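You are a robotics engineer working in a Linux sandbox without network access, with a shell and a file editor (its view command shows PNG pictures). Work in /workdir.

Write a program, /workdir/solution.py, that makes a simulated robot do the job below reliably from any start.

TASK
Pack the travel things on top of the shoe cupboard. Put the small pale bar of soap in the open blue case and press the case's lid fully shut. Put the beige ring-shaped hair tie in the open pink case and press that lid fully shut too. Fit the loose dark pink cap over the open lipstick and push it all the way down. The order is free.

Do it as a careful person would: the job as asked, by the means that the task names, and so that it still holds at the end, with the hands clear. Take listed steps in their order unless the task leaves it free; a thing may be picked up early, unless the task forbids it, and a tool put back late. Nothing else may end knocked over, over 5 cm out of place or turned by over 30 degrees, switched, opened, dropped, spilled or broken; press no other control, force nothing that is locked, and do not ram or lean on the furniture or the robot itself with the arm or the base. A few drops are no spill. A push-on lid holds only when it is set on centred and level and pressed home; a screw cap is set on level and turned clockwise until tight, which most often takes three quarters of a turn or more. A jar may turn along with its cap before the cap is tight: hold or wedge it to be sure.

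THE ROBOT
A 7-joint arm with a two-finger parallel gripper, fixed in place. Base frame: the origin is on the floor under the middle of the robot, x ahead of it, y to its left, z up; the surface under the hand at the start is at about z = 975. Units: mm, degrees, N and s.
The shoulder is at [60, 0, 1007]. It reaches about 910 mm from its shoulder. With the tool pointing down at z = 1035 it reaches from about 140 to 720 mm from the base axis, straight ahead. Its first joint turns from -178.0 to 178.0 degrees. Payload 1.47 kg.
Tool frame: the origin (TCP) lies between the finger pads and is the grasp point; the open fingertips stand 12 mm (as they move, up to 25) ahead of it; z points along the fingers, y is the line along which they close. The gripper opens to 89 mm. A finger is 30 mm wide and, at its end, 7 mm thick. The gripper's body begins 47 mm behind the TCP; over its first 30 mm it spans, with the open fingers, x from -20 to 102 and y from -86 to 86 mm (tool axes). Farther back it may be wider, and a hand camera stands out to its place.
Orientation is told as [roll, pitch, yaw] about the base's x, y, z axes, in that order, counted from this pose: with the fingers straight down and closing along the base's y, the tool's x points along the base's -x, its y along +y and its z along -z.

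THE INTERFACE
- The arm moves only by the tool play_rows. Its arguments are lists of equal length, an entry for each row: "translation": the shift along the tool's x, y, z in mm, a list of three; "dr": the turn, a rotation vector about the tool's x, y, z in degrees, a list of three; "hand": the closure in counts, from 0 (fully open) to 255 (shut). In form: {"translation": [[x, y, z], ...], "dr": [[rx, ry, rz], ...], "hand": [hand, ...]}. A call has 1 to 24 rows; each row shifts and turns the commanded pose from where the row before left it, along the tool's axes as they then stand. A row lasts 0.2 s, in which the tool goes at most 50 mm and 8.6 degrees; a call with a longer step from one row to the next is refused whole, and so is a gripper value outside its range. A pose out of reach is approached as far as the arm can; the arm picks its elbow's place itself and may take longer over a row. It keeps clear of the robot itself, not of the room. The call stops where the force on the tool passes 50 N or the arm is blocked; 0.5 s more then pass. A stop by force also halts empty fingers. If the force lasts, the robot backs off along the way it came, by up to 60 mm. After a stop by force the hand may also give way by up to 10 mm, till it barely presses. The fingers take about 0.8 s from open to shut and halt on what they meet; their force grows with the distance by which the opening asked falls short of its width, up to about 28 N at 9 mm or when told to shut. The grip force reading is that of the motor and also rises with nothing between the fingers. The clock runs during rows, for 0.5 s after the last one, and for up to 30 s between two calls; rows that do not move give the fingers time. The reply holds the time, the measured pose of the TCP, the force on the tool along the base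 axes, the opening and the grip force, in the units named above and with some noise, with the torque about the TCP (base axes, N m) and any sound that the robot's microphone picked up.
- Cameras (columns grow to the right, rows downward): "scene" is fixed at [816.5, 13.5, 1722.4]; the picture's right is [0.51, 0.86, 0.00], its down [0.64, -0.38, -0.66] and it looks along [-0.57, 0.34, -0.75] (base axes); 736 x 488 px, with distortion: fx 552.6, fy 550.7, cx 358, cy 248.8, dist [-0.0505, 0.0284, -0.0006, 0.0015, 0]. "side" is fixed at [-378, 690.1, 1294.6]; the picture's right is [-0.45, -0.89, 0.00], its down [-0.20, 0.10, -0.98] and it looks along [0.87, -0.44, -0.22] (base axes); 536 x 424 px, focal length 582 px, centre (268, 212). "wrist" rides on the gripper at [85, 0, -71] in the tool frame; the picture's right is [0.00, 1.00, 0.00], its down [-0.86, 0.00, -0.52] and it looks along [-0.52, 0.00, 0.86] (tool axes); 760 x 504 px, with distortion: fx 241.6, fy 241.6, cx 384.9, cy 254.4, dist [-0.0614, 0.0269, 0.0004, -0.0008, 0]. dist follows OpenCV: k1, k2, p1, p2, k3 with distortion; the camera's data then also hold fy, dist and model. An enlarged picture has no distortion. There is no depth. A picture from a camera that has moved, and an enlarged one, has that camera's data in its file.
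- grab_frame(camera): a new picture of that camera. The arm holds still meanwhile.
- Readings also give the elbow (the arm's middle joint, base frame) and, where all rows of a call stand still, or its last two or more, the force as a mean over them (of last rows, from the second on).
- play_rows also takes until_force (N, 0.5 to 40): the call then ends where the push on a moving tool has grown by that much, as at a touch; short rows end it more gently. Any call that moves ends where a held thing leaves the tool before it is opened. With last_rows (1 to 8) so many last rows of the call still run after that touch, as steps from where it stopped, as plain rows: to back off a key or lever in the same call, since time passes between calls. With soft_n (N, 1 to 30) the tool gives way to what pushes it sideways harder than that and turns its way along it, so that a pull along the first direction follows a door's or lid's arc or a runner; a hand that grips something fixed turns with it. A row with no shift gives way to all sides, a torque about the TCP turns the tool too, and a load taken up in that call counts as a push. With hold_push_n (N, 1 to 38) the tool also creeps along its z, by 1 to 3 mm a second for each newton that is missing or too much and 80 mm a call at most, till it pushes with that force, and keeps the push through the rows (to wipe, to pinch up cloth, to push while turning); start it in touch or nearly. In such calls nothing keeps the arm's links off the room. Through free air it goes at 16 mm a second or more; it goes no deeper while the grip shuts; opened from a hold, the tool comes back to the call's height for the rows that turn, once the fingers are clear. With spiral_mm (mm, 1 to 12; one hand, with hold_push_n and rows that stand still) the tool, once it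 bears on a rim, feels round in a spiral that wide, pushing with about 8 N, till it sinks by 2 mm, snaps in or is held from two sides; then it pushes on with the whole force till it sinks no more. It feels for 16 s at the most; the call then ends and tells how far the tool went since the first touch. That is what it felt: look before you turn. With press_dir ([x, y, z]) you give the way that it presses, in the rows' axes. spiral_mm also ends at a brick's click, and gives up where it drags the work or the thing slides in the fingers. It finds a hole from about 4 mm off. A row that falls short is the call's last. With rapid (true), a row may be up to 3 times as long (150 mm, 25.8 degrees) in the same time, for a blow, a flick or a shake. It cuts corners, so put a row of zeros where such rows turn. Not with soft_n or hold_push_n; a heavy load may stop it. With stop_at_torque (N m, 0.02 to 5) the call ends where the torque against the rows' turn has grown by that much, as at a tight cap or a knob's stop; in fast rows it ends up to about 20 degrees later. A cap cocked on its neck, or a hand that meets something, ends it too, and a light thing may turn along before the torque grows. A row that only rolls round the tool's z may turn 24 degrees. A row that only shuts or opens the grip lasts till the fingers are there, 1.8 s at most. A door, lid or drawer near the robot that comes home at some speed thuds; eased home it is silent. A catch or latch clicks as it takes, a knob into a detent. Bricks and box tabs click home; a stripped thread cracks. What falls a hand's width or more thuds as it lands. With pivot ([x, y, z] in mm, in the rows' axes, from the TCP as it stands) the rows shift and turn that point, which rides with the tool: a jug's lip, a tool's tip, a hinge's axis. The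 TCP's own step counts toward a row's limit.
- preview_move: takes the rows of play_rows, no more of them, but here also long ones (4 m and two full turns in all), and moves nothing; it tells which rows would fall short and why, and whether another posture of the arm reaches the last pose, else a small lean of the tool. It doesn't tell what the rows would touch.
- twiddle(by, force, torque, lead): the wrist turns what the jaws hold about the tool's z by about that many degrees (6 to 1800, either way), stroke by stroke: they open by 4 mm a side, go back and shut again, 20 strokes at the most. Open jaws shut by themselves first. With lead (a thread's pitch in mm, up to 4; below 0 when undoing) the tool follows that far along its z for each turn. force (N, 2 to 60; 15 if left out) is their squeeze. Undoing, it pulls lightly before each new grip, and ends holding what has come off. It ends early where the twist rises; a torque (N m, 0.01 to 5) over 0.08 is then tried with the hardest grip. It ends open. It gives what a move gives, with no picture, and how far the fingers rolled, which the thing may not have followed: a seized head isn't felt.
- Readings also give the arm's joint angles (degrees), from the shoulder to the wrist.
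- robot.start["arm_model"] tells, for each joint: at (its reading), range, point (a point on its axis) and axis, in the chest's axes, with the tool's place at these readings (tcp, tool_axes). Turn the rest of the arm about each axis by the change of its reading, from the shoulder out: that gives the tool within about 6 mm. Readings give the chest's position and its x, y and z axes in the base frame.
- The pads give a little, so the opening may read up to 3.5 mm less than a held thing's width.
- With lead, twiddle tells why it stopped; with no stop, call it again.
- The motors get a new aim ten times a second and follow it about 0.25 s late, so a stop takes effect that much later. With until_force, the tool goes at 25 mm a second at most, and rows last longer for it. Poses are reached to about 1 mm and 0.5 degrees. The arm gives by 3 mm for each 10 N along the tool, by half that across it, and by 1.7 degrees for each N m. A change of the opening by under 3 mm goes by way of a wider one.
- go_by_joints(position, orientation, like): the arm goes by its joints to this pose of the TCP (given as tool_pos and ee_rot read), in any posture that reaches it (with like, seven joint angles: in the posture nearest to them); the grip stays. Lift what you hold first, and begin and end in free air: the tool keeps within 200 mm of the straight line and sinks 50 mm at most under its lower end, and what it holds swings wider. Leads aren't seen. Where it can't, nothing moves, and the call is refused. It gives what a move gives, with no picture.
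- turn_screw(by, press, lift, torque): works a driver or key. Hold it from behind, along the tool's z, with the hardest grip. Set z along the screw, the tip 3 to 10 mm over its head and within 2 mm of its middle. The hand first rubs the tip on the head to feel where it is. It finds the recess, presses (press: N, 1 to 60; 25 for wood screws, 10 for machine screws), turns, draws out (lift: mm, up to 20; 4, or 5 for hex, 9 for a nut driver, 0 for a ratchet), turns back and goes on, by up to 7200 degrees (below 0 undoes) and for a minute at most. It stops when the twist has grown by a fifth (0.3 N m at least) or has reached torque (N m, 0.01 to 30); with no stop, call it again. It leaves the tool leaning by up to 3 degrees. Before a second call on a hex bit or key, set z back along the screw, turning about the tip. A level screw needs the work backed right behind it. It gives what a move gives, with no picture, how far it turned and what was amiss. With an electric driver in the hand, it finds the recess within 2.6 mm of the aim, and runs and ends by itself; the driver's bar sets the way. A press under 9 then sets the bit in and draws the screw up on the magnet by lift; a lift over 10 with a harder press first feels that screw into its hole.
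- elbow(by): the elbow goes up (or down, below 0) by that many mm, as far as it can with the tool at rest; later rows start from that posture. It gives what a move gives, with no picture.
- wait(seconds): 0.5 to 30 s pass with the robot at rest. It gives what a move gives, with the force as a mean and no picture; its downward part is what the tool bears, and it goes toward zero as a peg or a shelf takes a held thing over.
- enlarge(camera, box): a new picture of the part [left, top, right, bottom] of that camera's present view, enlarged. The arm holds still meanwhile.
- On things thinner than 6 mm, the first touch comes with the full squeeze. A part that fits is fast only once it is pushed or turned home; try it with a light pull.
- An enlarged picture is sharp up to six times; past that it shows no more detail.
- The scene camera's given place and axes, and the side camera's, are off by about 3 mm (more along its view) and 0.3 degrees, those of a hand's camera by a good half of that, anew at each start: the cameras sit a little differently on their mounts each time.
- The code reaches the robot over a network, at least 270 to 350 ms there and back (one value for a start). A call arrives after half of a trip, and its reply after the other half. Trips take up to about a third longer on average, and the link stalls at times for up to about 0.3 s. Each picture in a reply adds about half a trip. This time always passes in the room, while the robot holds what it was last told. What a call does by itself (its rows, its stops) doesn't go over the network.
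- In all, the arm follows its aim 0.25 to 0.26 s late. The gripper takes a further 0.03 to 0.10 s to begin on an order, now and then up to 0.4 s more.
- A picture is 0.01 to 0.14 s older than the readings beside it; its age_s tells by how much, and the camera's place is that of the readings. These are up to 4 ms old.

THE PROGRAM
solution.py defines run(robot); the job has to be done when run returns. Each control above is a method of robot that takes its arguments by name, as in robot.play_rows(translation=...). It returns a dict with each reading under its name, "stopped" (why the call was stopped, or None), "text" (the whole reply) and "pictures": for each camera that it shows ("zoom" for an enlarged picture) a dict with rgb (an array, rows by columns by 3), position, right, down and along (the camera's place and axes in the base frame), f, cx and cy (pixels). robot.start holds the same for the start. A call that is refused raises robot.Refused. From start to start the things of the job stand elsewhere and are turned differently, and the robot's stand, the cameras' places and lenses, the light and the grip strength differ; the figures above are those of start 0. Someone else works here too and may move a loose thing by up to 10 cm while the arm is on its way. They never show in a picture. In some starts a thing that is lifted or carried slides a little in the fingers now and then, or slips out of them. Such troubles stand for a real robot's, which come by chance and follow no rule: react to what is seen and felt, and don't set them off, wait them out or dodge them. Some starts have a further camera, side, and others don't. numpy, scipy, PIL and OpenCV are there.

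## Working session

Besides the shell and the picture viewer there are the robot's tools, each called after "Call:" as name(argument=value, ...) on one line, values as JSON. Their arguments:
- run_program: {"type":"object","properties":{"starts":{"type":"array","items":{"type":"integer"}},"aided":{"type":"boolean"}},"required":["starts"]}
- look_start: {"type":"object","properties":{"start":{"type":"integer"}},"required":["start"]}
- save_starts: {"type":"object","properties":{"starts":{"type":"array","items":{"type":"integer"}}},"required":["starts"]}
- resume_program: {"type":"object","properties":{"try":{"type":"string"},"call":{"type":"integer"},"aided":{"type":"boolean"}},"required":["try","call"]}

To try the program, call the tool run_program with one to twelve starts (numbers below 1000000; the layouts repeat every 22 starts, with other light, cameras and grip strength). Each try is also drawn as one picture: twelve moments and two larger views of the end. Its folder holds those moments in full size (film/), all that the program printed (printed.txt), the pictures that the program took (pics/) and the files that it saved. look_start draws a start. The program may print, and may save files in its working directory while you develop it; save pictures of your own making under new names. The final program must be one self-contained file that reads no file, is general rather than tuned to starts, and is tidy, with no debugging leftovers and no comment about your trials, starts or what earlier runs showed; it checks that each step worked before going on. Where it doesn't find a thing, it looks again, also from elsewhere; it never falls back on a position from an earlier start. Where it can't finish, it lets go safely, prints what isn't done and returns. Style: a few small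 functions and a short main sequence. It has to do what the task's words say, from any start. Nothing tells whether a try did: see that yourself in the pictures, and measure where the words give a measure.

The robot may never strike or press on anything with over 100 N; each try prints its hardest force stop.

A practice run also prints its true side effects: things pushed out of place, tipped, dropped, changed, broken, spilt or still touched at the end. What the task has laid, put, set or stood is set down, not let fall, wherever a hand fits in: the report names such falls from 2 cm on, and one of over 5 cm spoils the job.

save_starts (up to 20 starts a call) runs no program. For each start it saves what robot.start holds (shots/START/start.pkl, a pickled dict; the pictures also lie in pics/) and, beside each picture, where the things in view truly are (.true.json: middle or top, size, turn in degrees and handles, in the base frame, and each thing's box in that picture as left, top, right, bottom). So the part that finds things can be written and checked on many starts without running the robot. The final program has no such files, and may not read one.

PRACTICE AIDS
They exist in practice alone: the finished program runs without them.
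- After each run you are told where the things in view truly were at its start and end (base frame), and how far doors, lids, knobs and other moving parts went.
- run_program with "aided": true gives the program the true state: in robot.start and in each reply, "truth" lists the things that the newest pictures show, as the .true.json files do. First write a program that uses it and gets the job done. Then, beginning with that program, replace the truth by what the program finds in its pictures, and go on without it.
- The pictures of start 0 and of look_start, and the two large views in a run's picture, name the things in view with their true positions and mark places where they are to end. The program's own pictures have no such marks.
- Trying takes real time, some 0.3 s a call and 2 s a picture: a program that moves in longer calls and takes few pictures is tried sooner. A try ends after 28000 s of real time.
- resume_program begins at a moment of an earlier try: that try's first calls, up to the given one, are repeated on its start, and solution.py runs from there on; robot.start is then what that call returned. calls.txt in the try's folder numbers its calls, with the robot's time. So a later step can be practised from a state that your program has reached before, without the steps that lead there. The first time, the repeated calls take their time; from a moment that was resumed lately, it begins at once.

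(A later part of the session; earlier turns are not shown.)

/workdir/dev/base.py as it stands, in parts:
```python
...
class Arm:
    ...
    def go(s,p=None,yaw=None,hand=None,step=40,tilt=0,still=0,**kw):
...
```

View /workdir/dev/t1.png

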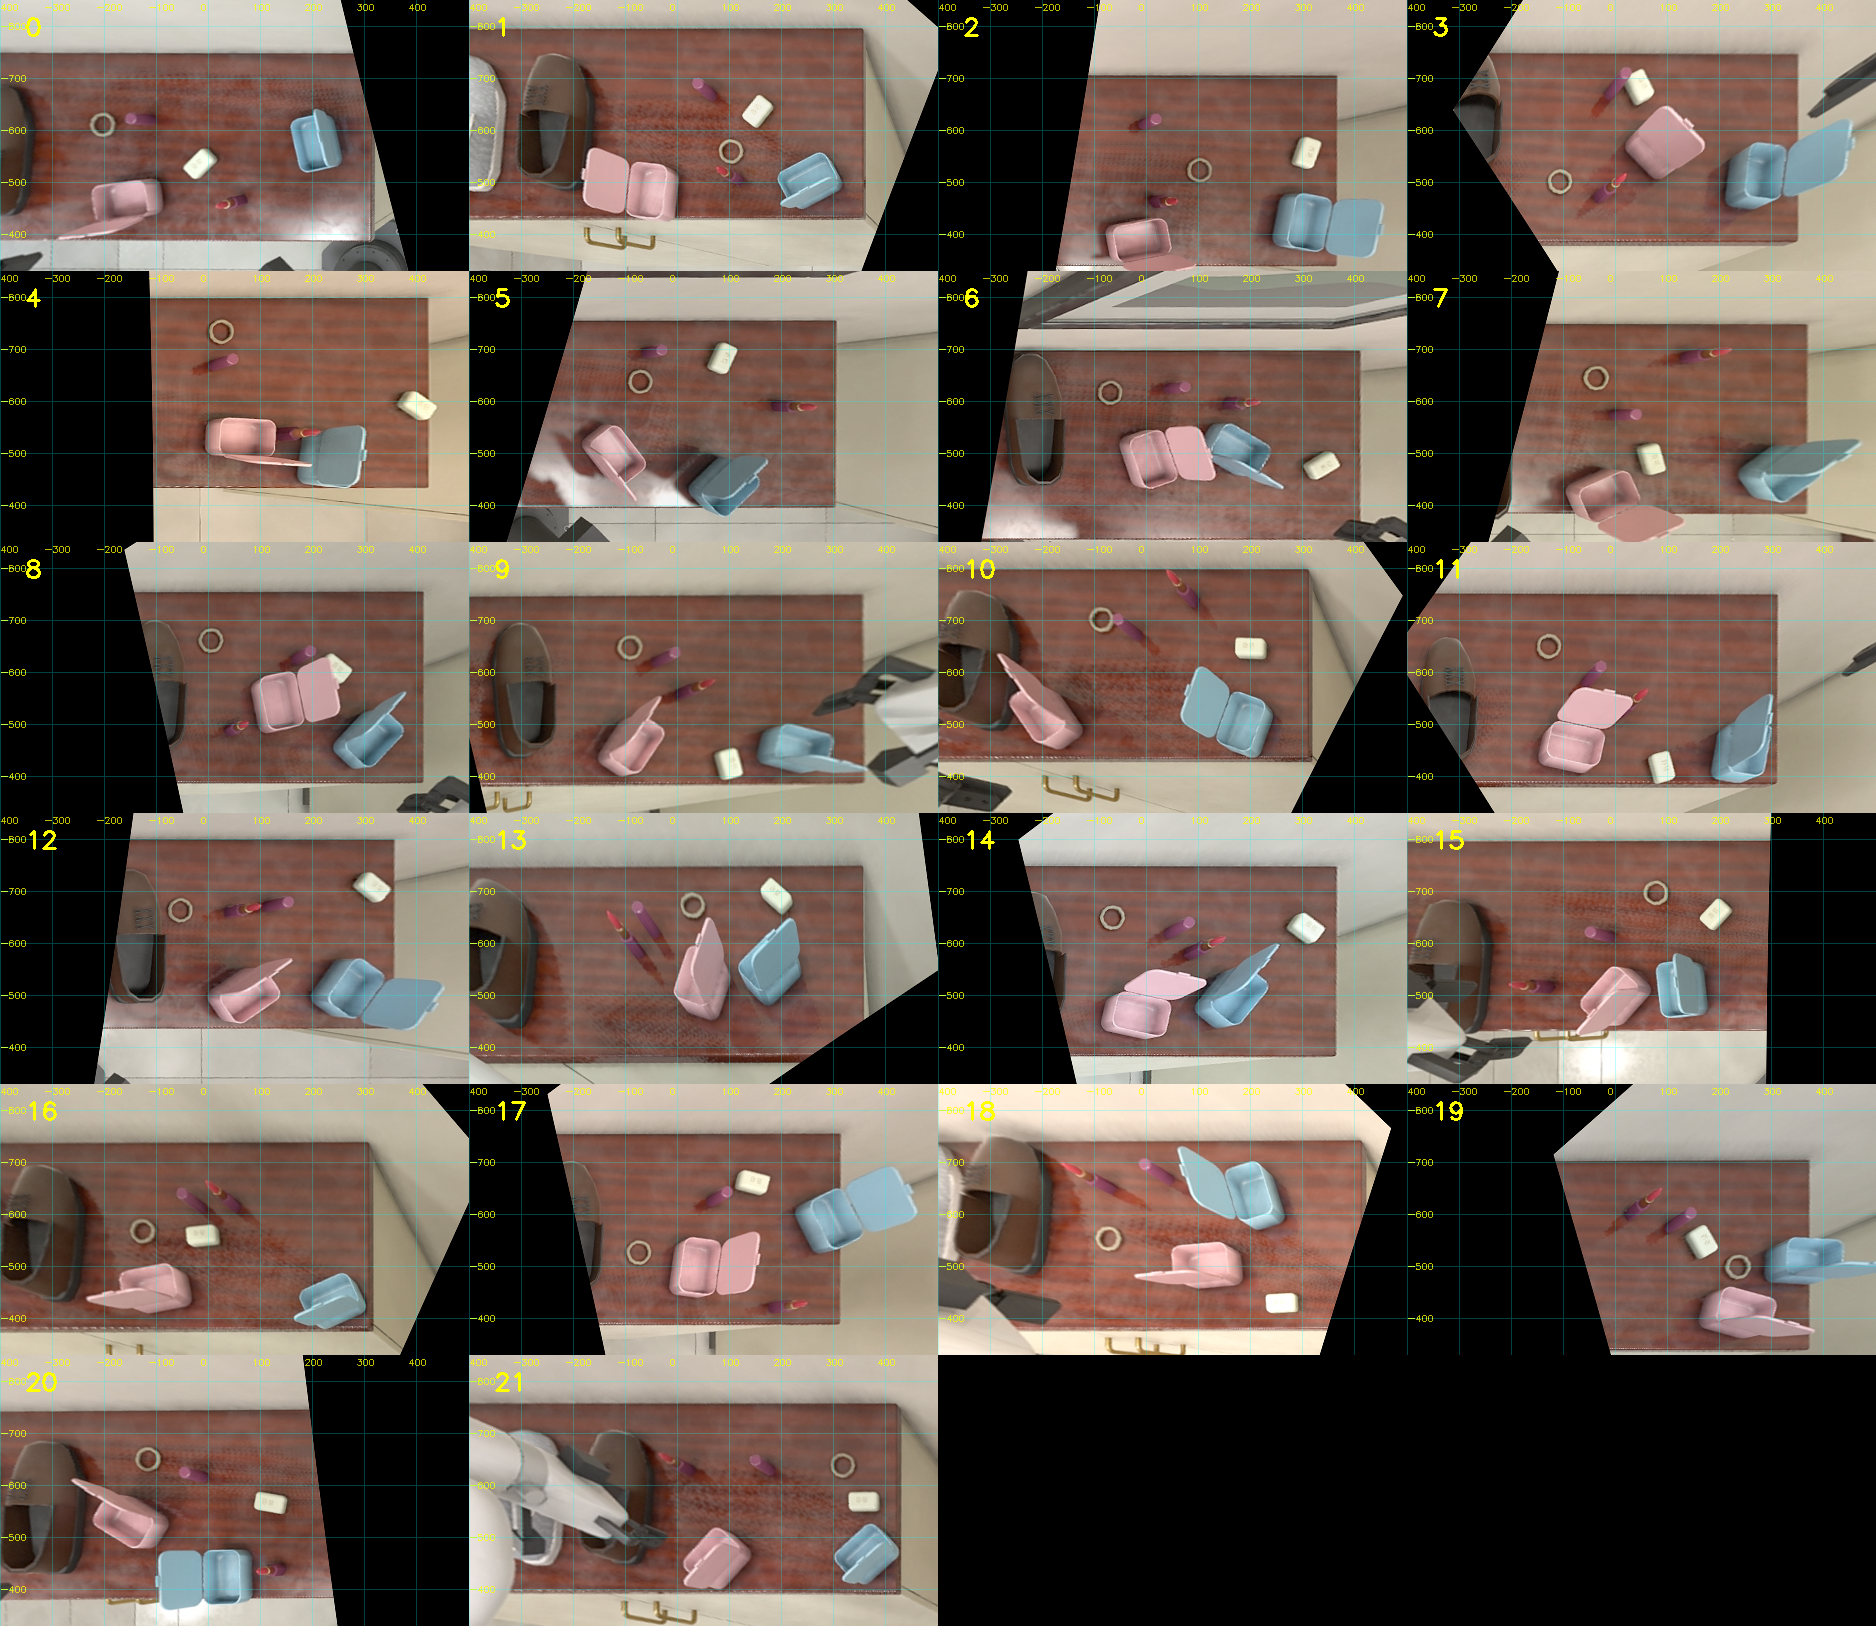

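```bash
cd /workdir; cat dev/base.py > solution.py; cat >> solution.py <<'E'
def run(robot):
    a=Arm(robot)
    a.go([440,330,1100],-20)
    def step(t,d=(0,0,0),n=1,still=0,**kw):
        p0=a.pos;R0=a.R
        a.r=robot.play_rows(translation=[list(np.array(t)/n)]*n+[[0,0,0]]*still,dr=[list(np.array(d)/n)]*n+[[0,0,0]]*still,hand=[a.hand]*(n+still),**kw)
        print(t,d,n,'moved',np.round(R0.T@(a.pos-p0),1),np.round(Rot.from_matrix(R0.T@a.R).as_rotvec(degrees=True),1),'at',a.r['tool_pos'],a.r['ee_rot'],a.r['ft_force'],a.r['finger_gap'],a.r['stopped'],a.r['time'])
    for t in [[0,0,0]]*2+[[.3,0,0]]*6+[[-.3,0,0]]*6+[[0,.5,0]]*5+[[0,-.5,0]]*5+[[0,0,2]]*6+[[0,0,-2]]*3: step(t)
    for t in [[20,0,0],[-20,0,0],[20,0,0],[-20,0,0],[0,20,0],[0,-20,0],[0,0,20],[0,0,-20]]: step(t)
    for t in [[20,0,0],[-20,0,0],[20,0,0],[-20,0,0],[0,20,0],[0,-20,0],[0,0,20],[0,0,-20]]: step(t,n=10,still=4)
    for h in [0,100,150,200,255]:
        a.go([440,330,1015],-20,hand=h,still=4)
        step([0,0,40],n=24,until_force=3); print(a.r['text'] if h==0 else '')
        step([0,0,0],still=3)
        step([0,0,-10])
    a.go([440,330,1100],-20,hand=0)
    print(robot.preview_move(translation=[[-400,0,0]],dr=[[0,0,0]],hand=[0]))
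    print(robot.preview_move(translation=[[0,0,0]],dr=[[0,0,-120]],hand=[0]))
    print(robot.preview_move(translation=[[0,0,0]],dr=[[0,0,-40]],hand=[0]))
    for y in [10,25,35,45,55,70]:
        a.go([440,330,1100],y); print(a.r['elbow'],a.r.get("joints allow a turn about the tool's z of"))
    for y in [-100,-280,-300,-310,-320,-335]:
        a.go([440,330,1100],y); print(a.r['elbow'],a.r.get("joints allow a turn about the tool's z of"))
E
```

```text
(no output)
```

Call:
run_program(starts=[0], aided=true)

```text
start 0: the program ran to its end; ended at 154 s after 88 calls; force stops 0; side effects: none; picture: runs/004_start0/film.png
truly, at the start (base frame, mm): guest soap middle [370.0, 388.0, 984.0], turned 180.0 degrees; travel soap case top [559.0, 255.0, 978.0], turned -122.0 degrees; travel soap case lid middle [594.0, 234.0, 1047.0], turned to 100.0 degrees (shut 0.0, open 140.0); hair tie middle [286.0, 577.0, 978.0], turned -135.0 degrees; travel soap case top [232.0, 430.0, 978.0], turned 143.0 degrees; travel soap case lid middle [207.0, 398.0, 1047.0], turned to 100.0 degrees (shut 0.0, open 140.0); lipstick middle [372.0, 286.0, 1008.0], turned 68.0 degrees; travel soap case middle [232.0, 430.0, 993.0], turned 143.0 degrees; lipstick cap middle [356.0, 520.0, 996.0], turned -135.0 degrees; travel soap case middle [559.0, 255.0, 993.0], turned -122.0 degrees
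truly, at the end (base frame, mm): guest soap middle [370.0, 388.0, 984.0], turned 180.0 degrees; travel soap case top [559.0, 255.0, 978.0], turned -122.0 degrees; travel soap case lid middle [594.0, 234.0, 1047.0], turned to 100.0 degrees (shut 0.0, open 140.0); hair tie middle [286.0, 577.0, 978.0], turned -135.0 degrees; travel soap case top [232.0, 430.0, 978.0], turned 143.0 degrees; travel soap case lid middle [207.0, 398.0, 1047.0], turned to 100.0 degrees (shut 0.0, open 140.0); lipstick middle [372.0, 286.0, 1008.0], turned 68.0 degrees; travel soap case middle [559.0, 255.0, 993.0], turned -122.0 degrees; lipstick cap middle [356.0, 520.0, 996.0], turned -135.0 degrees; travel soap case middle [232.0, 430.0, 993.0], turned 143.0 degrees
truly, parts that move: travel soap case lid turns from 0 (shut) to 140 (open) degrees: 100 at the start, 100 to 100 on the way, 100 at the end; travel soap case lid turns from 0 (shut) to 140 (open) degrees: 100 at the start, 100 to 100 on the way, 100 at the end
ot_top_z': [975.0, 1017.0]}, {'name': 'travel soap case', 'centre': [232.0, 430.0, 993.0], 'size': [100.0, 68.0, 36.0], 'yaw': 143.0, 'tilt': 0, 'foot_top_z': [975.0, 1011.0]}], 'pictures': {}}
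go [ 440.  330. 1100.] 10 0 -> [438.9, 330.2, 1100.8] [0.1, -0.1, 9.7] F [0.2, 0.7, -0.5] gap 88.7 0.1 None [38.3, 5.3, 2.9, 88.7, -0.2, 85.9, -148.5]
[118.6, 53.3, 1295.7] [320.0, -20.0]
go [ 440.  330. 1100.] 25 0 -> [440.1, 329.3, 1099.7] [0.1, -0.1, 25.1] F [0.0, 0.4, 0.2] gap 88.7 0.0 None [37.4, 5.3, 3.7, 88.9, -0.2, 85.7, -164.0]
[122.5, 50.6, 1296.4] [340.0, -10.0]
go [ 440.  330. 1100.] 35 0 -> [439.9, 329.6, 1099.6] [-0.1, 0.3, 34.7] F [-0.2, -0.6, -0.4] gap 88.7 0.0 None [37.0, 5.7, 4.2, 88.4, -0.5, 86.2, -173.5]
[122.6, 51.2, 1295.1] [350.0, 0.0]
go [ 440.  330. 1100.] 45 0 -> [439.9, 330.6, 1101.1] [0.2, -0.1, 45.1] F [0.0, 0.1, -0.5] gap 88.7 0.2 None [-20.7, 13.6, 71.0, 88.2, -12.7, 87.2, -174.8]
[158.7, 16.4, 1285.2] [350.0, -30.0]
go [ 440.  330. 1100.] 55 0 -> [440.0, 330.4, 1099.7] [-0.3, -0.3, 55.2] F [0.1, -0.2, -0.5] gap 88.7 0.1 None [-27.7, 25.9, 88.2, 87.9, -26.2, 90.8, -175.4]
[196.9, -14.3, 1268.0] [360.0, -20.0]
go [ 440.  330. 1100.] 70 0 -> [440.7, 328.8, 1099.2] [0.3, 0.2, 69.8] F [1.0, -0.4, 0.2] gap 88.7 0.1 None [-21.6, 50.2, 105.9, 84.4, -49.8, 106.0, -175.3]
[281.3, -31.2, 1206.7] [360.0, 0.0]
go [ 440.  330. 1100.] -100 0 -> [438.4, 330.3, 1099.1] [0.0, -0.2, -99.9] F [-0.5, 0.2, -0.1] gap 88.7 0.1 None [-25.4, 18.8, 80.1, 88.2, -18.7, 88.8, -25.4]
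[174.4, 5.9, 1281.4] [210.0, -170.0]
go [ 440.  330. 1100.] -280 0 -> [440.8, 330.2, 1099.4] [-0.1, -0.2, 79.8] F [-1.0, -0.3, -0.7] gap 88.7 0.0 None [-4.9, 8.0, 50.2, 88.8, -6.1, 85.9, 145.6]
[134.8, 33.3, 1293.4] [30.0, -350.0]
go [ 440.  330. 1100.] -300 0 -> [439.8, 330.0, 1100.6] [-0.1, -0.2, 60.1] F [0.5, -1.4, -0.2] gap 88.7 0.0 None [-3.1, 7.5, 48.1, 88.8, -5.6, 85.9, 165.0]
[134.2, 34.9, 1290.7] [10.0, -360.0]
go [ 440.  330. 1100.] -310 0 -> [440.7, 330.1, 1099.6] [-0.1, 0.1, 49.9] F [0.4, -1.4, -1.0] gap 88.7 0.0 None [-1.9, 7.9, 47.0, 88.4, -5.9, 86.3, 175.3]
[138.9, 37.6, 1292.5] [0.0, -360.0]
go [ 440.  330. 1100.] -320 0 -> [439.1, 330.1, 1100.5] [0.2, 0.0, 40.1] F [0.5, -1.0, -0.1] gap 88.7 0.1 None [93.8, 9.6, -58.8, 88.5, 8.4, 86.6, 174.8]
[101.5, 76.3, 1291.1] [0.0, -350.0]
go [ 440.  330. 1100.] -335 0 -> [440.9, 329.6, 1100.4] [0.2, -0.1, 25.0] F [0.0, -1.0, -0.1] gap 88.7 0.0 None [108.8, 28.5, -89.8, 87.1, 28.8, 92.4, 175.4]
[65.6, 148.8, 1265.5] [20.0, -360.0]
```

```bash
cd /workdir/runs; cat $(ls -d * | tail -1)/printed.txt | cut -c1-700
```

```text
go [ 440.  330. 1100.] -20 0 -> [439.0, 329.7, 1103.6] [0.1, -0.1, -19.8] F [-0.1, 0.3, 0.5] gap 88.7 0.0 None [45.0, 5.2, -4.3, 88.3, 0.4, 86.3, -119.4]
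[0, 0, 0] (0, 0, 0) 1 moved [-0.1 -0.2  1.2] [0. 0. 0.] at [439.0, 329.5, 1102.4] [0.1, -0.1, -19.8] [0.7, -0.7, 0.1] 88.7 None 4.5
[0, 0, 0] (0, 0, 0) 1 moved [-0.   0.  -0.1] [0. 0. 0.] at [439.0, 329.5, 1102.5] [0.1, -0.1, -19.8] [-0.2, 0.0, 0.6] 88.7 None 5.7
[0.3, 0, 0] (0, 0, 0) 1 moved [-1.1 -0.1  1. ] [ 0.  -0.   0.1] at [440.0, 329.0, 1101.5] [0.1, -0.1, -19.9] [0.3, 0.3, -0.1] 88.7 None 6.8
[0.3, 0, 0] (0, 0, 0) 1 moved [1.1 0.4 0.1] [-0.   0.  -0.1] at [439.1, 329.8, 1101.4] [0.1, -0.1, -19.8] [-0.6, 0.0, 0.7] 88.7 None 7.9
[0.3, 0, 0] (0, 0, 0) 1 moved [-0.1 -0.1  0. ] [0. 0. 0.] at [439.2, 329.7, 1101.4] [0.1, -0.1, -19.8] [-0.1, -0.3, 0.2] 88.7 None 9.0
[0.3, 0, 0] (0, 0, 0) 1 moved [ 0.2 -0.2  1. ] [0. 0. 0.] at [439.0, 329.6, 1100.4] [0.1, -0.1, -19.8] [-0.2, 0.0, 0.3] 88.7 None 10.1
[0.3, 0, 0] (0, 0, 0) 1 moved [-0.   0.  -0.1] [0. 0. 0.] at [439.0, 329.6, 1100.5] [0.1, -0.1, -19.8] [-0.1, 0.3, 0.3] 88.7 None 11.2
[0.3, 0, 0] (0, 0, 0) 1 moved [0. 0. 0.] [0. 0. 0.] at [439.0, 329.6, 1100.5] [0.1, -0.1, -19.8] [0.6, 0.9, -0.2] 88.7 None 12.3
[-0.3, 0, 0] (0, 0, 0) 1 moved [0. 0. 0.] [0. 0. 0.] at [439.0, 329.6, 1100.5] [0.1, -0.1, -19.8] [-0.4, -0.4, 1.0] 88.7 None 13.5
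[-0.3, 0, 0] (0, 0, 0) 1 moved [0. 0. 0.] [0. 0. 0.] at [439.0, 329.6, 1100.5] [0.1, -0.1, -19.8] [-0.8, 1.0, -0.7] 88.7 None 14.7
[-0.3, 0, 0] (0, 0, 0) 1 moved [-0.3  0.9  0. ] [0. 0. 0.] at [439.6, 330.3, 1100.5] [0.1, -0.1, -19.8] [0.3, 0.1, 1.0] 88.7 None 15.8
[-0.3, 0, 0] (0, 0, 0) 1 moved [ 0.1 -0.4 -0.2] [0. 0. 0.] at [439.4, 329.9, 1100.7] [0.1, -0.1, -19.8] [0.0, -0.6, -0.2] 88.7 None 16.9
[-0.3, 0, 0] (0, 0, 0) 1 moved [0. 0. 0.] [0. 0. 0.] at [439.4, 329.9, 1100.7] [0.1, -0.1, -19.8] [0.4, -0.4, -0.4] 88.7 None 18.1
[-0.3, 0, 0] (0, 0, 0) 1 moved [-1.1 -0.2  1.4] [ 0.  -0.   0.1] at [440.4, 329.3, 1099.3] [0.1, -0.1, -19.9] [-0.6, 0.4, 0.1] 88.7 None 19.2
[0, 0.5, 0] (0, 0, 0) 1 moved [ 0.1  0.2 -0.2] [-0.   0.  -0.1] at [440.4, 329.5, 1099.5] [0.1, -0.1, -19.8] [-0.2, 0.2, 0.2] 88.7 None 20.3
[0, 0.5, 0] (0, 0, 0) 1 moved [ 1.   1.1 -0.1] [0. 0. 0.] at [439.8, 330.9, 1099.6] [0.1, -0.1, -19.8] [0.2, -0.4, 0.5] 88.7 None 21.4
[0, 0.5, 0] (0, 0, 0) 1 moved [-0.3  1.4 -1. ] [0. 0. 0.] at [440.5, 332.1, 1100.6] [0.1, -0.1, -19.8] [1.1, 0.0, 0.2] 88.7 None 22.4
[0, 0.5, 0] (0, 0, 0) 1 moved [-0.2 -0.2  0.7] [0. 0. 0.] at [440.6, 331.8, 1099.9] [0.1, -0.1, -19.8] [-0.7, -0.1, -0.4] 88.7 None 23.5
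[0, 0.5, 0] (0, 0, 0) 1 moved [ 0.3 -0.3 -0.6] [0. 0. 0.] at [440.2, 331.6, 1100.5] [0.1, -0.1, -19.8] [0.6, 0.5, -1.0] 88.7 None 24.6
[0, -0.5, 0] (0, 0, 0) 1 moved [ 0.  -0.   0.1] [0. 0. 0.] at [440.2, 331.6, 1100.4] [0.1, -0.1, -19.8] [0.3, -0.5, 0.5] 88.7 None 25.7
[0, -0.5, 0] (0, 0, 0) 1 moved [-0.3  0.4  0.9] [0. 0. 0.] at [440.6, 331.9, 1099.5] [0.1, -0.1, -19.8] [-0.3, -0.3, -1.2] 88.7 None 26.8
[0, -0.5, 0] (0, 0, 0) 1 moved [ 0.2 -0.3 -1. ] [-0.1  0.  -0. ] at [440.3, 331.7, 1100.5] [0.2, -0.1, -19.8] [-0.6, 0.7, 0.2] 88.7 None 27.9
[0, -0.5, 0] (0, 0, 0) 1 moved [-1.  -1.1 -0.1] [ 0.1 -0.   0.1] at [440.9, 330.3, 1100.6] [0.1, -0.1, -19.9] [0.3, 0.2, -0.1] 88.7 None 29.0
[0, -0.5, 0] (0, 0, 0) 1 moved [ 0.1  0.1 -0. ] [-0.   0.  -0.1] at [440.8, 330.4, 1100.6] [0.1, -0.1, -19.8] [-0.5, -0.5, 0.8] 88.7 None 30.1
[0, 0, 2] (0, 0, 0) 1 moved [ 0.1 -1.2  2.9] [0. 0. 0.] at [440.3, 329.3, 1097.7] [0.1, -0.1, -19.8] [-0.5, 0.3, 0.0] 88.7 None 31.2
[0, 0, 2] (0, 0, 0) 1 moved [0.  0.3 1.6] [0. 0. 0.] at [440.4, 329.6, 1096.1] [0.1, -0.1, -19.8] [-0.5, 1.1, 0.1] 88.7 None 32.3
[0, 0, 2] (0, 0, 0) 1 moved [ 0.1 -0.1  1.9] [0. 0. 0.] at [440.3, 329.5, 1094.2] [0.1, -0.1, -19.8] [0.5, 0.3, 0.0] 88.7 None 33.4
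[0, 0, 2] (0, 0, 0) 1 moved [0.2 0.2 2. ] [0. 0. 0.] at [440.2, 329.7, 1092.2] [0.1, -0.1, -19.8] [0.6, 0.4, -0.5] 88.7 None 34.5
[0, 0, 2] (0, 0, 0) 1 moved [-0.3  1.2  1.6] [0. 0. 0.] at [440.9, 330.7, 1090.6] [0.1, -0.1, -19.8] [0.4, -0.2, 0.4] 88.7 None 35.6
[0, 0, 2] (0, 0, 0) 1 moved [ 0.2 -0.7  1.3] [0. 0. 0.] at [440.5, 330.1, 1089.3] [0.1, -0.1, -19.8] [1.2, 1.4, -0.5] 88.7 None 36.7
[0, 0, -2] (0, 0, 0) 1 moved [ 0.  -1.1 -0.9] [0. 0. 0.] at [440.1, 329.1, 1090.2] [0.1, -0.1, -19.8] [0.1, 0.4, 0.6] 88.7 None 37.8
[0, 0, -2] (0, 0, 0) 1 moved [ 0.  1. -2.] [0. 0. 0.] at [440.4, 330.0, 1092.2] [0.1, -0.1, -19.8] [-0.7, -0.5, -0.6] 88.7 None 38.9
[0, 0, -2] (0, 0, 0) 1 moved [-0.1 -0.2 -2.1] [0. 0. 0.] at [440.4, 329.8, 1094.3] [0.1, -0.1, -19.8] [0.2, 0.1, -0.1] 88.7 None 39.9
[20, 0, 0] (0, 0, 0) 1 moved [18.6 -0.5 -1.7] [ 0.  -0.1  0.1] at [422.7, 335.6, 1096.0] [0.1, -0.2, -19.9] [-0.1, 0.9, -0.1] 88.7 None 41.0
[-20, 0, 0] (0, 0, 0) 1 moved [-18.4   1.1   2.1] [ 0.1  0.2 -0.1] at [440.4, 330.4, 1094.0] [0.0, 0.0, -19.8] [-0.9, -1.3, 0.3] 88.7 None 42.2
[20, 0, 0] (0, 0, 0) 1 moved [21.  -0.4  1.9] [ 0.  -0.1  0.2] at [420.5, 337.1, 1092.1] [0.0, -0.1, -20.0] [-0.6, -0.1, 0.6] 88.7 None 43.3
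[-20, 0, 0] (0, 0, 0) 1 moved [-20.2  -0.4  -1.6] [ 0.   0.2 -0.1] at [439.3, 329.8, 1093.7] [0.0, 0.1, -19.9] [-0.2, -0.5, -0.3] 88.7 None 44.4
[0, 20, 0] (0, 0, 0) 1 moved [-0.  20.8 -1.1] [-0.  -0.1  0. ] at [446.4, 349.4, 1094.8] [0.0, 0.0, -19.9] [-0.4, -1.2, -0.6] 88.7 None 45.6
[0, -20, 0] (0, 0, 0) 1 moved [  2.2 -20.1  -0.6] [-0.1  0.  -0. ] at [437.5, 331.2, 1095.4] [0.1, 0.0, -19.9] [-0.1, -0.2, 0.8] 88.7 None 46.8
[0, 0, 20] (0, 0, 0) 1 moved [-1.1  0.6 20.8] [ 0.1 -0.   0. ] at [438.7, 331.4, 1074.6] [0.0, 0.0, -19.9] [-0.2, 0.1, 0.0] 88.7 None 48.0
[0, 0, -20] (0, 0, 0) 1 moved [ -0.2   0.7 -18.7] [0. 0. 0.] at [439.1, 332.0, 1093.3] [0.0, 0.0, -19.9] [-0.3, 0.2, -0.1] 88.7 None 49.0
[20, 0, 0] (0, 0, 0) 10 moved [17.5 -1.6 -1.9] [0. 0. 0.] at [422.1, 336.5, 1095.2] [0.0, 0.0, -19.9] [0.2, -0.1, -1.1] 88.7 None 52.8
[-20, 0, 0] (0, 0, 0) 10 moved [-18.7   1.    1.5] [0. 0. 0.] at [440.0, 331.1, 1093.7] [0.0, 0.0, -19.9] [0.5, 1.2, -0.6] 88.7 None 56.5
[20, 0, 0] (0, 0, 0) 10 moved [20.8 -0.5 -0.7] [0. 0. 0.] at [420.3, 337.7, 1094.4] [0.0, 0.0, -19.9] [0.3, -0.3, -0.4] 88.7 None 60.2
[-20, 0, 0] (0, 0, 0) 10 moved [-21.7   0.2   0.1] [0. 0. 0.] at [440.8, 330.5, 1094.3] [0.0, 0.0, -19.9] [0.1, 0.9, 0.6] 88.7 None 63.9
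[0, 20, 0] (0, 0, 0) 10 moved [ 1.  18.8  0.6] [0. 0. 0.] at [446.3, 348.5, 1093.7] [0.0, 0.0, -19.9] [0.1, -0.4, -0.6] 88.7 None 67.6
[0, -20, 0] (0, 0, 0) 10 moved [ -0.9 -19.1   0.3] [0. 0. 0.] at [440.6, 330.2, 1093.4] [0.0, 0.0, -19.9] [0.3, -0.3, 0.7] 88.7 None 71.3
[0, 0, 20] (0, 0, 0) 10 moved [-0.1  0.1 19.5] [0. 0. 0.] at [440.7, 330.3, 1073.9] [0.0, 0.0, -19.9] [-0.1, -0.4, -0.2] 88.7 None 75.0
[0, 0, -20] (0, 0, 0) 10 moved [  0.8  -0.5 -19.4] [0. 0. 0.] at [439.8, 330.1, 1093.3] [0.0, 0.0, -19.9] [-0.6, 0.0, 0.2] 88.7 None 78.7
go [ 440.  330. 1015.] -20 0 -> [440.9, 330.8, 1016.8] [0.0, 0.0, -19.9] F [-0.3, 0.6, -0.4] gap 88.7 0.0 None [41.9, 5.1, -0.9, 102.6, 0.1, 72.2, -119.2]
[0, 0, 40] (0, 0, 0) 24 moved [-0.7 -1.3 29.5] [0. 0. 0.] at [441.1, 329.3, 987.3] [0.0, 0.0, -19.9] [-0.5, -0.1, 0.4] 88.7 stopped in row 19: the force on the tool changed by as much as was asked; the commanded pose now lies on the row's line, as far along as the tool got 85.4
time: 85.4
tool_pos: [441.1, 329.3, 987.3]
ee_rot: [0.0, 0.0, -19.9]
ft_force: [-0.5, -0.1, 0.4]
wrist_torque: [-0.06, 0.02, 0.02]
finger_gap: 88.7
finger_force: 0.2
joint angles: [41.5, 5.7, -0.8, 106.8, 0.1, 67.5, -119.3]
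elbow: [121.2, 49.4, 1291.4]
joints allow a turn about the tool's z of: [290.0, -50.0]
chest position: [-0.1, 0.0, 1007.2]
chest axes: [[1.0, 0.0, 0.0], [0.0, 1.0, 0.0], [0.0, 0.0, 1.0]]
stopped in row 19: the force on the tool changed by as much as was asked; the commanded pose now lies on the row's line, as far along as the tool got
[0, 0, 0] (0, 0, 0) 1 moved [ 0.9 -0.1  0.1] [0. 0. 0.] at [440.2, 329.5, 987.2] [0.0, 0.0, -19.9] [-0.5, 0.8, 0.4] 88.7 None 87.2
[0, 0, -10] (0, 0, 0) 1 moved [ 0.2  0.6 -9.6] [0. 0. 0.] at [440.2, 330.1, 996.8] [0.0, 0.0, -19.9] [-1.8, 0.2, 0.1] 88.7 None 88.3
go [ 440.  330. 1015.] -20 100 -> [439.7, 329.2, 1015.3] [0.0, 0.0, -19.9] F [0.5, -0.8, -0.1] gap 54.2 0.1 None [41.4, 4.8, -0.5, 103.3, 0.0, 71.9, -119.2]
[0, 0, 40] (0, 0, 0) 24 moved [ 0.1  0.3 18.1] [0. 0. 0.] at [439.7, 329.5, 997.2] [0.0, 0.0, -19.9] [-0.3, 0.0, 1.6] 54.2 stopped in row 14: the force on the tool changed by as much as was asked; the commanded pose now lies on the row's line, as far along as the tool got 93.9

[0, 0, 0] (0, 0, 0) 1 moved [-0.   1.1 -0.1] [0. 0. 0.] at [440.1, 330.5, 997.3] [0.0, 0.0, -19.9] [0.1, -0.2, 0.3] 54.2 None 95.5
[0, 0, -10] (0, 0, 0) 1 moved [-0.1 -0.4 -9.7] [0. 0. 0.] at [440.1, 330.1, 1007.0] [0.0, 0.0, -19.9] [-0.2, 0.4, 0.1] 54.2 None 96.7
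go [ 440.  330. 1015.] -20 150 -> [439.9, 330.3, 1015.3] [0.0, 0.0, -20.4] F [0.1, -0.7, -0.3] gap 36.8 0.1 None [41.1, 5.0, -0.1, 103.0, 0.0, 71.9, -118.6]
[0, 0, 40] (0, 0, 0) 24 moved [ 0.2 -0.6 16. ] [0. 0. 0.] at [439.5, 329.8, 999.3] [0.0, 0.0, -20.4] [-0.1, 0.3, 0.6] 36.8 stopped in row 10: the force on the tool changed by as much as was asked; the commanded pose now lies on the row's line, as far along as the tool got 101.5

[0, 0, 0] (0, 0, 0) 1 moved [0. 0. 0.] [0. 0. 0.] at [439.5, 329.8, 999.3] [0.0, 0.0, -20.4] [-0.3, 0.8, 0.3] 36.8 None 103.2
[0, 0, -10] (0, 0, 0) 1 moved [  0.8  -0.1 -10.9] [0. 0. 0.] at [438.7, 330.0, 1010.2] [0.0, 0.0, -20.4] [-0.3, 0.1, -0.2] 36.8 None 104.3
go [ 440.  330. 1015.] -20 200 -> [439.9, 329.7, 1014.6] [0.0, 0.0, -19.9] F [-0.5, -0.2, -0.3] gap 18.8 0.0 None [40.8, 4.9, 0.1, 103.2, 0.0, 71.9, -119.1]
[0, 0, 40] (0, 0, 0) 24 moved [-1.5 -0.1 14.2] [0. 0. 0.] at [441.3, 329.1, 1000.4] [0.0, 0.0, -19.9] [-0.4, -0.4, 1.4] 18.8 stopped in row 11: the force on the tool changed by as much as was asked; the commanded pose now lies on the row's line, as far along as the tool got 109.4

[0, 0, 0] (0, 0, 0) 1 moved [0. 0. 0.] [0. 0. 0.] at [441.3, 329.1, 1000.4] [0.0, 0.0, -19.9] [-0.5, 0.1, 0.7] 18.8 None 111.1
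[0, 0, -10] (0, 0, 0) 1 moved [-0.1 -0.5 -8.6] [0. 0. 0.] at [441.2, 328.6, 1009.0] [0.0, 0.0, -19.9] [0.6, 0.7, -0.2] 18.8 None 112.3
go [ 440.  330. 1015.] -20 255 -> [440.1, 331.1, 1014.3] [0.0, 0.0, -19.9] F [0.2, 0.1, -0.4] gap 0.0 22.4 None [40.7, 5.1, 0.4, 103.0, -0.1, 71.9, -119.0]
[0, 0, 40] (0, 0, 0) 24 moved [-1.   0.2 14.7] [0. 0. 0.] at [441.1, 330.9, 999.6] [0.0, 0.0, -19.9] [1.2, -0.1, 1.3] 0.0 stopped in row 11: the force on the tool changed by as much as was asked; the commanded pose now lies on the row's line, as far along as the tool got 117.2

[0, 0, 0] (0, 0, 0) 1 moved [0.1 0.2 0. ] [0. 0. 0.] at [441.1, 331.1, 999.6] [0.0, 0.0, -19.9] [-0.2, 0.4, -0.1] 0.0 None 118.9
[0, 0, -10] (0, 0, 0) 1 moved [  0.8  -1.3 -11.2] [0. 0. 0.] at [439.9, 330.2, 1010.8] [0.0, 0.0, -19.9] [-0.4, -1.0, -0.4] 0.0 None 120.3
go [ 440.  330. 1100.] -20 0 -> [441.7, 331.6, 1097.8] [-0.2, -0.1, -19.8] F [-0.4, 0.0, 0.0] gap 88.7 0.1 None [39.9, 6.0, 1.3, 88.2, -0.3, 85.9, -119.0]
{'stopped': None, 'text': 'would fall short: row 1 (row 1: the arm is stretched; short by 196.0 mm and 0.0 degrees; no clear posture reaches the last pose from here)', 'would fall short': 'row 1 (row 1: the arm is stretched; short by 196.0 mm and 0.0 degrees; no clear posture reaches the last pose from here)', 'truth': [{'name': 'guest soap', 'centre': [370.0, 388.0, 984.0], 'size': [53.0, 32.0, 18.0], 'yaw': 180.0, 'tilt': 0, 'foot_top_z': [975.0, 993.0]}, {'name': 'travel soap case', 'top': [559.0, 255.0, 978.0], 'size': [90.0, 58.0], 'yaw': -122.0}, {'name': 'travel soap case lid', 'centre': [594.0, 234.0, 1047.0], 'handles': [[599.0, 230.0, 1083.0]], 'moves': 'turns', 'axis': [0.53, 0.85
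{'stopped': None, 'text': 'would fall short: row 1 (row 1: joint 7 at its end (1 is at the shoulder); short by 2.0 mm and 19.0 degrees; another posture of the arm reaches the last pose)', 'would fall short': 'row 1 (row 1: joint 7 at its end (1 is at the shoulder); short by 2.0 mm and 19.0 degrees; another posture of the arm reaches the last pose)', 'truth': [{'name': 'guest soap', 'centre': [370.0, 388.0, 984.0], 'size': [53.0, 32.0, 18.0], 'yaw': 180.0, 'tilt': 0, 'foot_top_z': [975.0, 993.0]}, {'name': 'travel soap case', 'top': [559.0, 255.0, 978.0], 'size': [90.0, 58.0], 'yaw': -122.0}, {'name': 'travel soap case lid', 'centre': [594.0, 234.0, 1047.0], 'handles': [[599.0, 230.0, 1083.0]
{'stopped': None, 'text': 'every row is in reach', 'every row is in reach': '', 'truth': [{'name': 'guest soap', 'centre': [370.0, 388.0, 984.0], 'size': [53.0, 32.0, 18.0], 'yaw': 180.0, 'tilt': 0, 'foot_top_z': [975.0, 993.0]}, {'name': 'travel soap case', 'top': [559.0, 255.0, 978.0], 'size': [90.0, 58.0], 'yaw': -122.0}, {'name': 'travel soap case lid', 'centre': [594.0, 234.0, 1047.0], 'handles': [[599.0, 230.0, 1083.0]], 'moves': 'turns', 'axis': [0.53, 0.85, 0.0], 'pivot': [588.0, 237.0, 1013.0], 'now': 100.0, 'shut_open': [0.0, 140.0]}, {'name': 'hair tie', 'centre': [286.0, 577.0, 978.0], 'size': [51.0, 44.0, 9.0], 'yaw': -135.0, 'tilt': 0, 'foot_top_z': [974.0, 982.0]}, {'name': 't
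go [ 440.  330. 1100.] 10 0 -> [438.9, 330.2, 1100.8] [0.1, -0.1, 9.7] F [0.2, 0.7, -0.5] gap 88.7 0.1 None [38.3, 5.3, 2.9, 88.7, -0.2, 85.9, -148.5]
[118.6, 53.3, 1295.7] [320.0, -20.0]
go [ 440.  330. 1100.] 25 0 -> [440.1, 329.3, 1099.7] [0.1, -0.1, 25.1] F [0.0, 0.4, 0.2] gap 88.7 0.0 None [37.4, 5.3, 3.7, 88.9, -0.2, 85.7, -164.0]
[122.5, 50.6, 1296.4] [340.0, -10.0]
go [ 440.  330. 1100.] 35 0 -> [439.9, 329.6, 1099.6] [-0.1, 0.3, 34.7] F [-0.2, -0.6, -0.4] gap 88.7 0.0 None [37.0, 5.7, 4.2, 88.4, -0.5, 86.2, -173.5]
[122.6, 51.2, 1295.1] [350.0, 0.0]
go [ 440.  330. 1100.] 45 0 -> [439.9, 330.6, 1101.1] [0.2, -0.1, 45.1] F [0.0, 0.1, -0.5] gap 88.7 0.2 None [-20.7, 13.6, 71.0, 88.2, -12.7, 87.2, -174.8]
[158.7, 16.4, 1285.2] [350.0, -30.0]
go [ 440.  330. 1100.] 55 0 -> [440.0, 330.4, 1099.7] [-0.3, -0.3, 55.2] F [0.1, -0.2, -0.5] gap 88.7 0.1 None [-27.7, 25.9, 88.2, 87.9, -26.2, 90.8, -175.4]
[196.9, -14.3, 1268.0] [360.0, -20.0]
go [ 440.  330. 1100.] 70 0 -> [440.7, 328.8, 1099.2] [0.3, 0.2, 69.8] F [1.0, -0.4, 0.2] gap 88.7 0.1 None [-21.6, 50.2, 105.9, 84.4, -49.8, 106.0, -175.3]
[281.3, -31.2, 1206.7] [360.0, 0.0]
go [ 440.  330. 1100.] -100 0 -> [438.4, 330.3, 1099.1] [0.0, -0.2, -99.9] F [-0.5, 0.2, -0.1] gap 88.7 0.1 None [-25.4, 18.8, 80.1, 88.2, -18.7, 88.8, -25.4]
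[174.4, 5.9, 1281.4] [210.0, -170.0]
go [ 440.  330. 1100.] -280 0 -> [440.8, 330.2, 1099.4] [-0.1, -0.2, 79.8] F [-1.0, -0.3, -0.7] gap 88.7 0.0 None [-4.9, 8.0, 50.2, 88.8, -6.1, 85.9, 145.6]
[134.8, 33.3, 1293.4] [30.0, -350.0]
go [ 440.  330. 1100.] -300 0 -> [439.8, 330.0, 1100.6] [-0.1, -0.2, 60.1] F [0.5, -1.4, -0.2] gap 88.7 0.0 None [-3.1, 7.5, 48.1, 88.8, -5.6, 85.9, 165.0]
[134.2, 34.9, 1290.7] [10.0, -360.0]
go [ 440.  330. 1100.] -310 0 -> [440.7, 330.1, 1099.6] [-0.1, 0.1, 49.9] F [0.4, -1.4, -1.0] gap 88.7 0.0 None [-1.9, 7.9, 47.0, 88.4, -5.9, 86.3, 175.3]
[138.9, 37.6, 1292.5] [0.0, -360.0]
go [ 440.  330. 1100.] -320 0 -> [439.1, 330.1, 1100.5] [0.2, 0.0, 40.1] F [0.5, -1.0, -0.1] gap 88.7 0.1 None [93.8, 9.6, -58.8, 88.5, 8.4, 86.6, 174.8]
[101.5, 76.3, 1291.1] [0.0, -350.0]
go [ 440.  330. 1100.] -335 0 -> [440.9, 329.6, 1100.4] [0.2, -0.1, 25.0] F [0.0, -1.0, -0.1] gap 88.7 0.0 None [108.8, 28.5, -89.8, 87.1, 28.8, 92.4, 175.4]
[65.6, 148.8, 1265.5] [20.0, -360.0]
```

```bash
cd /workdir; cat > dev/base2.py <<'E'
import numpy as np, cv2, pickle
from scipy.spatial.transform import Rotation as Rot
FLIP=np.diag([-1.,1.,-1.])
def rot(rpy): return Rot.from_euler('xyz',rpy,degrees=True).as_matrix()@FLIP
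def project(cam,P):
    P=np.asarray(P,float); d=P-cam['position']
    z=d@cam['along']; x=d@cam['right']/z; y=d@cam['down']/z
    if cam.get('dist') is not None:
        k1,k2,p1,p2,k3=cam['dist']; r=x*x+y*y; g=1+r*(k1+r*(k2+r*k3))
        x,y=x*g+2*p1*x*y+p2*(r+2*x*x), y*g+p1*(r+2*y*y)+2*p2*x*y
    return np.stack([cam['f']*x+cam['cx'],cam.get('fy',cam['f'])*y+cam['cy']],-1)
def counts(g): return int(np.clip(np.interp(g,[0,18.9,36.7,54,68.1,88.7],[255,200,150,100,60,0]),0,255))
def unit(a): return np.array([np.cos(np.radians(a)),np.sin(np.radians(a)),0])
class Arm:
    def __init__(s,robot):
        s.robot=robot; s.r=robot.start; s.hand=0; s.p=s.pos; s.h=s.r['ee_rot'][2]+180
    @property
    def pos(s): return np.array(s.r['tool_pos'])
    def go(s,p=None,h=None,hand=None,step=40,still=0,via=(),**kw):
        p=s.p if p is None else np.array(p,float)
        if h is None: h=s.h
        else:
            az=np.degrees(np.arctan2(p[1],p[0]-60)); h=az+(h-az+180)%360-180
        if hand is not None: s.hand=hand
        n=int(max(1,np.ceil(np.linalg.norm(p-s.p)/step),np.ceil(abs(h-s.h)/8)))
        P=[(s.p+(p-s.p)*i/n,s.h+(h-s.h)*i/n) for i in range(1,n+1)] if not len(via) else [(np.array(v),h) for v in via]
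        P+=[P[-1]]*still
        for i in range(0,len(P),24):
            T=[];D=[];q,g=s.p,s.h
            for q2,g2 in P[i:i+24]:
                R=rot([0,0,g+180]); T.append((R.T@(q2-q)).tolist()); D.append([0,0,g-g2]); q,g=q2,g2
            s.r=s.robot.play_rows(translation=T,dr=D,hand=[int(s.hand)]*len(T),**kw)
            if s.r['stopped']:
                d=q-s.p; d/=np.linalg.norm(d)+1e-9; s.p=s.p+d*((s.pos-s.p)@d) if not len(via) else s.pos; break
            s.p,s.h=q,g
            if 'hold_push_n' in kw: s.p=np.array([q[0],q[1],s.pos[2]])
        extra=[l for l in s.r['text'].split('\n') if l.split(':')[0] not in ('time','tool_pos','ee_rot','ft_force','wrist_torque','finger_gap','finger_force','joint angles','elbow','chest position','chest axes',"joints allow a turn about the tool's z of")]
        print('%5.1f'%s.r['time'],np.round(p,1),round(h),s.hand,'->',s.r['tool_pos'],'F',s.r['ft_force'],'gap',s.r['finger_gap'],s.r['finger_force'],[e[:150] for e in extra])
        return s.r
    def z(s,z,**kw): return s.go([s.p[0],s.p[1],z],**kw)
    def shot(s,cam,name):
        r=s.robot.grab_frame(camera=cam); p=r['pictures'][cam]; s.keep(name,p,r); s.T=r.get('truth'); return p
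    def zoom(s,camname,cam,P,half,name):
        c=project(cam,P); h,w=cam['rgb'].shape[:2]; hh=half*h/w
        box=[int(max(0,c[0]-half)),int(max(0,c[1]-hh)),int(min(w,c[0]+half)),int(min(h,c[1]+hh))]
        r=s.robot.enlarge(camera=camname,box=box); p=r['pictures']['zoom']; s.keep(name,p,r); return p
    def keep(s,name,p,r):
        pickle.dump((p,{k:v for k,v in s.r.items() if k!='pictures'},r.get('truth')),open(name+'.pkl','wb'))
        cv2.imwrite('x_'+name+'.png',p['rgb'][:,:,::-1])
    def tell(s,*names):
        for t in s.T:
            if t['name'] in names and 'top' not in t: print('    ',t['name'],t['centre'],t.get('yaw'),t.get('tilt'),t.get('now'),t.get('size'))
E
cat dev/base2.py > solution.py; cat >> solution.py <<'E'
def run(robot):
    a=Arm(robot); side=robot.start['pictures']['side']
    for name,pos,h,g,w,case,cy in [('guest soap',[370,388],90,70,53,[559,255],-122),('hair tie',[286,577],135,66,51,[232,430],143)]:
        a.go([*pos,1100] if name=='hair tie' else [*pos,1140],h,counts(g))
        a.z(1005 if name=='guest soap' else 999,step=20,still=1)
        a.go(hand=counts(w-12),still=4); a.shot('wrist',name[:4]+'_grip'); a.tell(name)
        a.z(1100,step=20); a.go([300,450,1135]); a.shot('wrist',name[:4]+'_up'); a.tell(name)
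        a.go([*case,1135],cy-90); a.shot('wrist',name[:4]+'_over'); a.tell(name)
        a.z(1025,step=20); a.z(995,step=2,until_force=2)
        a.go(hand=counts(w+6),still=3); a.shot('wrist',name[:4]+'_in'); a.tell(name,'travel soap case')
        a.z(1135,step=20); a.shot('wrist',name[:4]+'_left'); a.tell(name,'travel soap case')
        f=unit(cy-90); H=np.array([*case,1013])-34*f
        tcp=lambda th,r=58: H+r*(np.cos(np.radians(th))*f+np.sin(np.radians(th))*np.array([0,0,1]))-15*f+[0,0,25]
        p=tcp(116); a.go([p[0],p[1],1135],hand=255,still=2); a.go(p,step=15)
        for t0,t1 in [(116,95),(95,80),(80,60),(60,40),(40,15)]:
            a.go(via=[tcp(t) for t in np.linspace(t0,t1,5)[1:]]); a.shot('wrist',name[:4]+f'_lid{t1}'); a.tell('travel soap case lid','travel soap case')
        a.z(1030,step=1,until_force=3);a.go(still=3); a.shot('wrist',name[:4]+'_touch');a.tell('travel soap case lid')
        for k in range(5):
            a.z(a.p[2]-1.5,still=3); a.shot('wrist',name[:4]+'_touch');a.tell('travel soap case lid')
        a.z(1135); a.shot('wrist',name[:4]+'_shut'); a.tell('travel soap case lid','travel soap case')
        a.zoom('side',side,[*case,1000],70,name[:4]+'_side')
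    a.go([356,520,1100],135,counts(45)); a.z(1017,step=20,still=2); a.go(hand=255,still=5); a.shot('wrist','cap_grip'); a.tell('lipstick cap')
    a.z(1100,step=20); a.go([372,286,1095]); a.z(1088,still=3); w=a.shot('wrist','cap_over'); a.tell('lipstick cap','lipstick'); a.zoom('wrist',w,[372,286,1045],110,'cap_overz')
    for z in [1075,1067,1063,1060,1057,1054,1051,1048,1046,1044,1042,1040]:
        a.z(z,step=2,still=3,until_force=15); a.shot('wrist',f'cap_{z}'); a.tell('lipstick cap','lipstick')
        if a.r['stopped']: break
    a.go(hand=counts(40),still=3); a.z(1110); w=a.shot('wrist','cap_done'); a.tell('lipstick cap','lipstick'); a.zoom('wrist',w,[372,286,1015],90,'cap_donez'); a.zoom('side',side,[372,286,1010],45,'cap_side')
E
```

```text
(no output)
```

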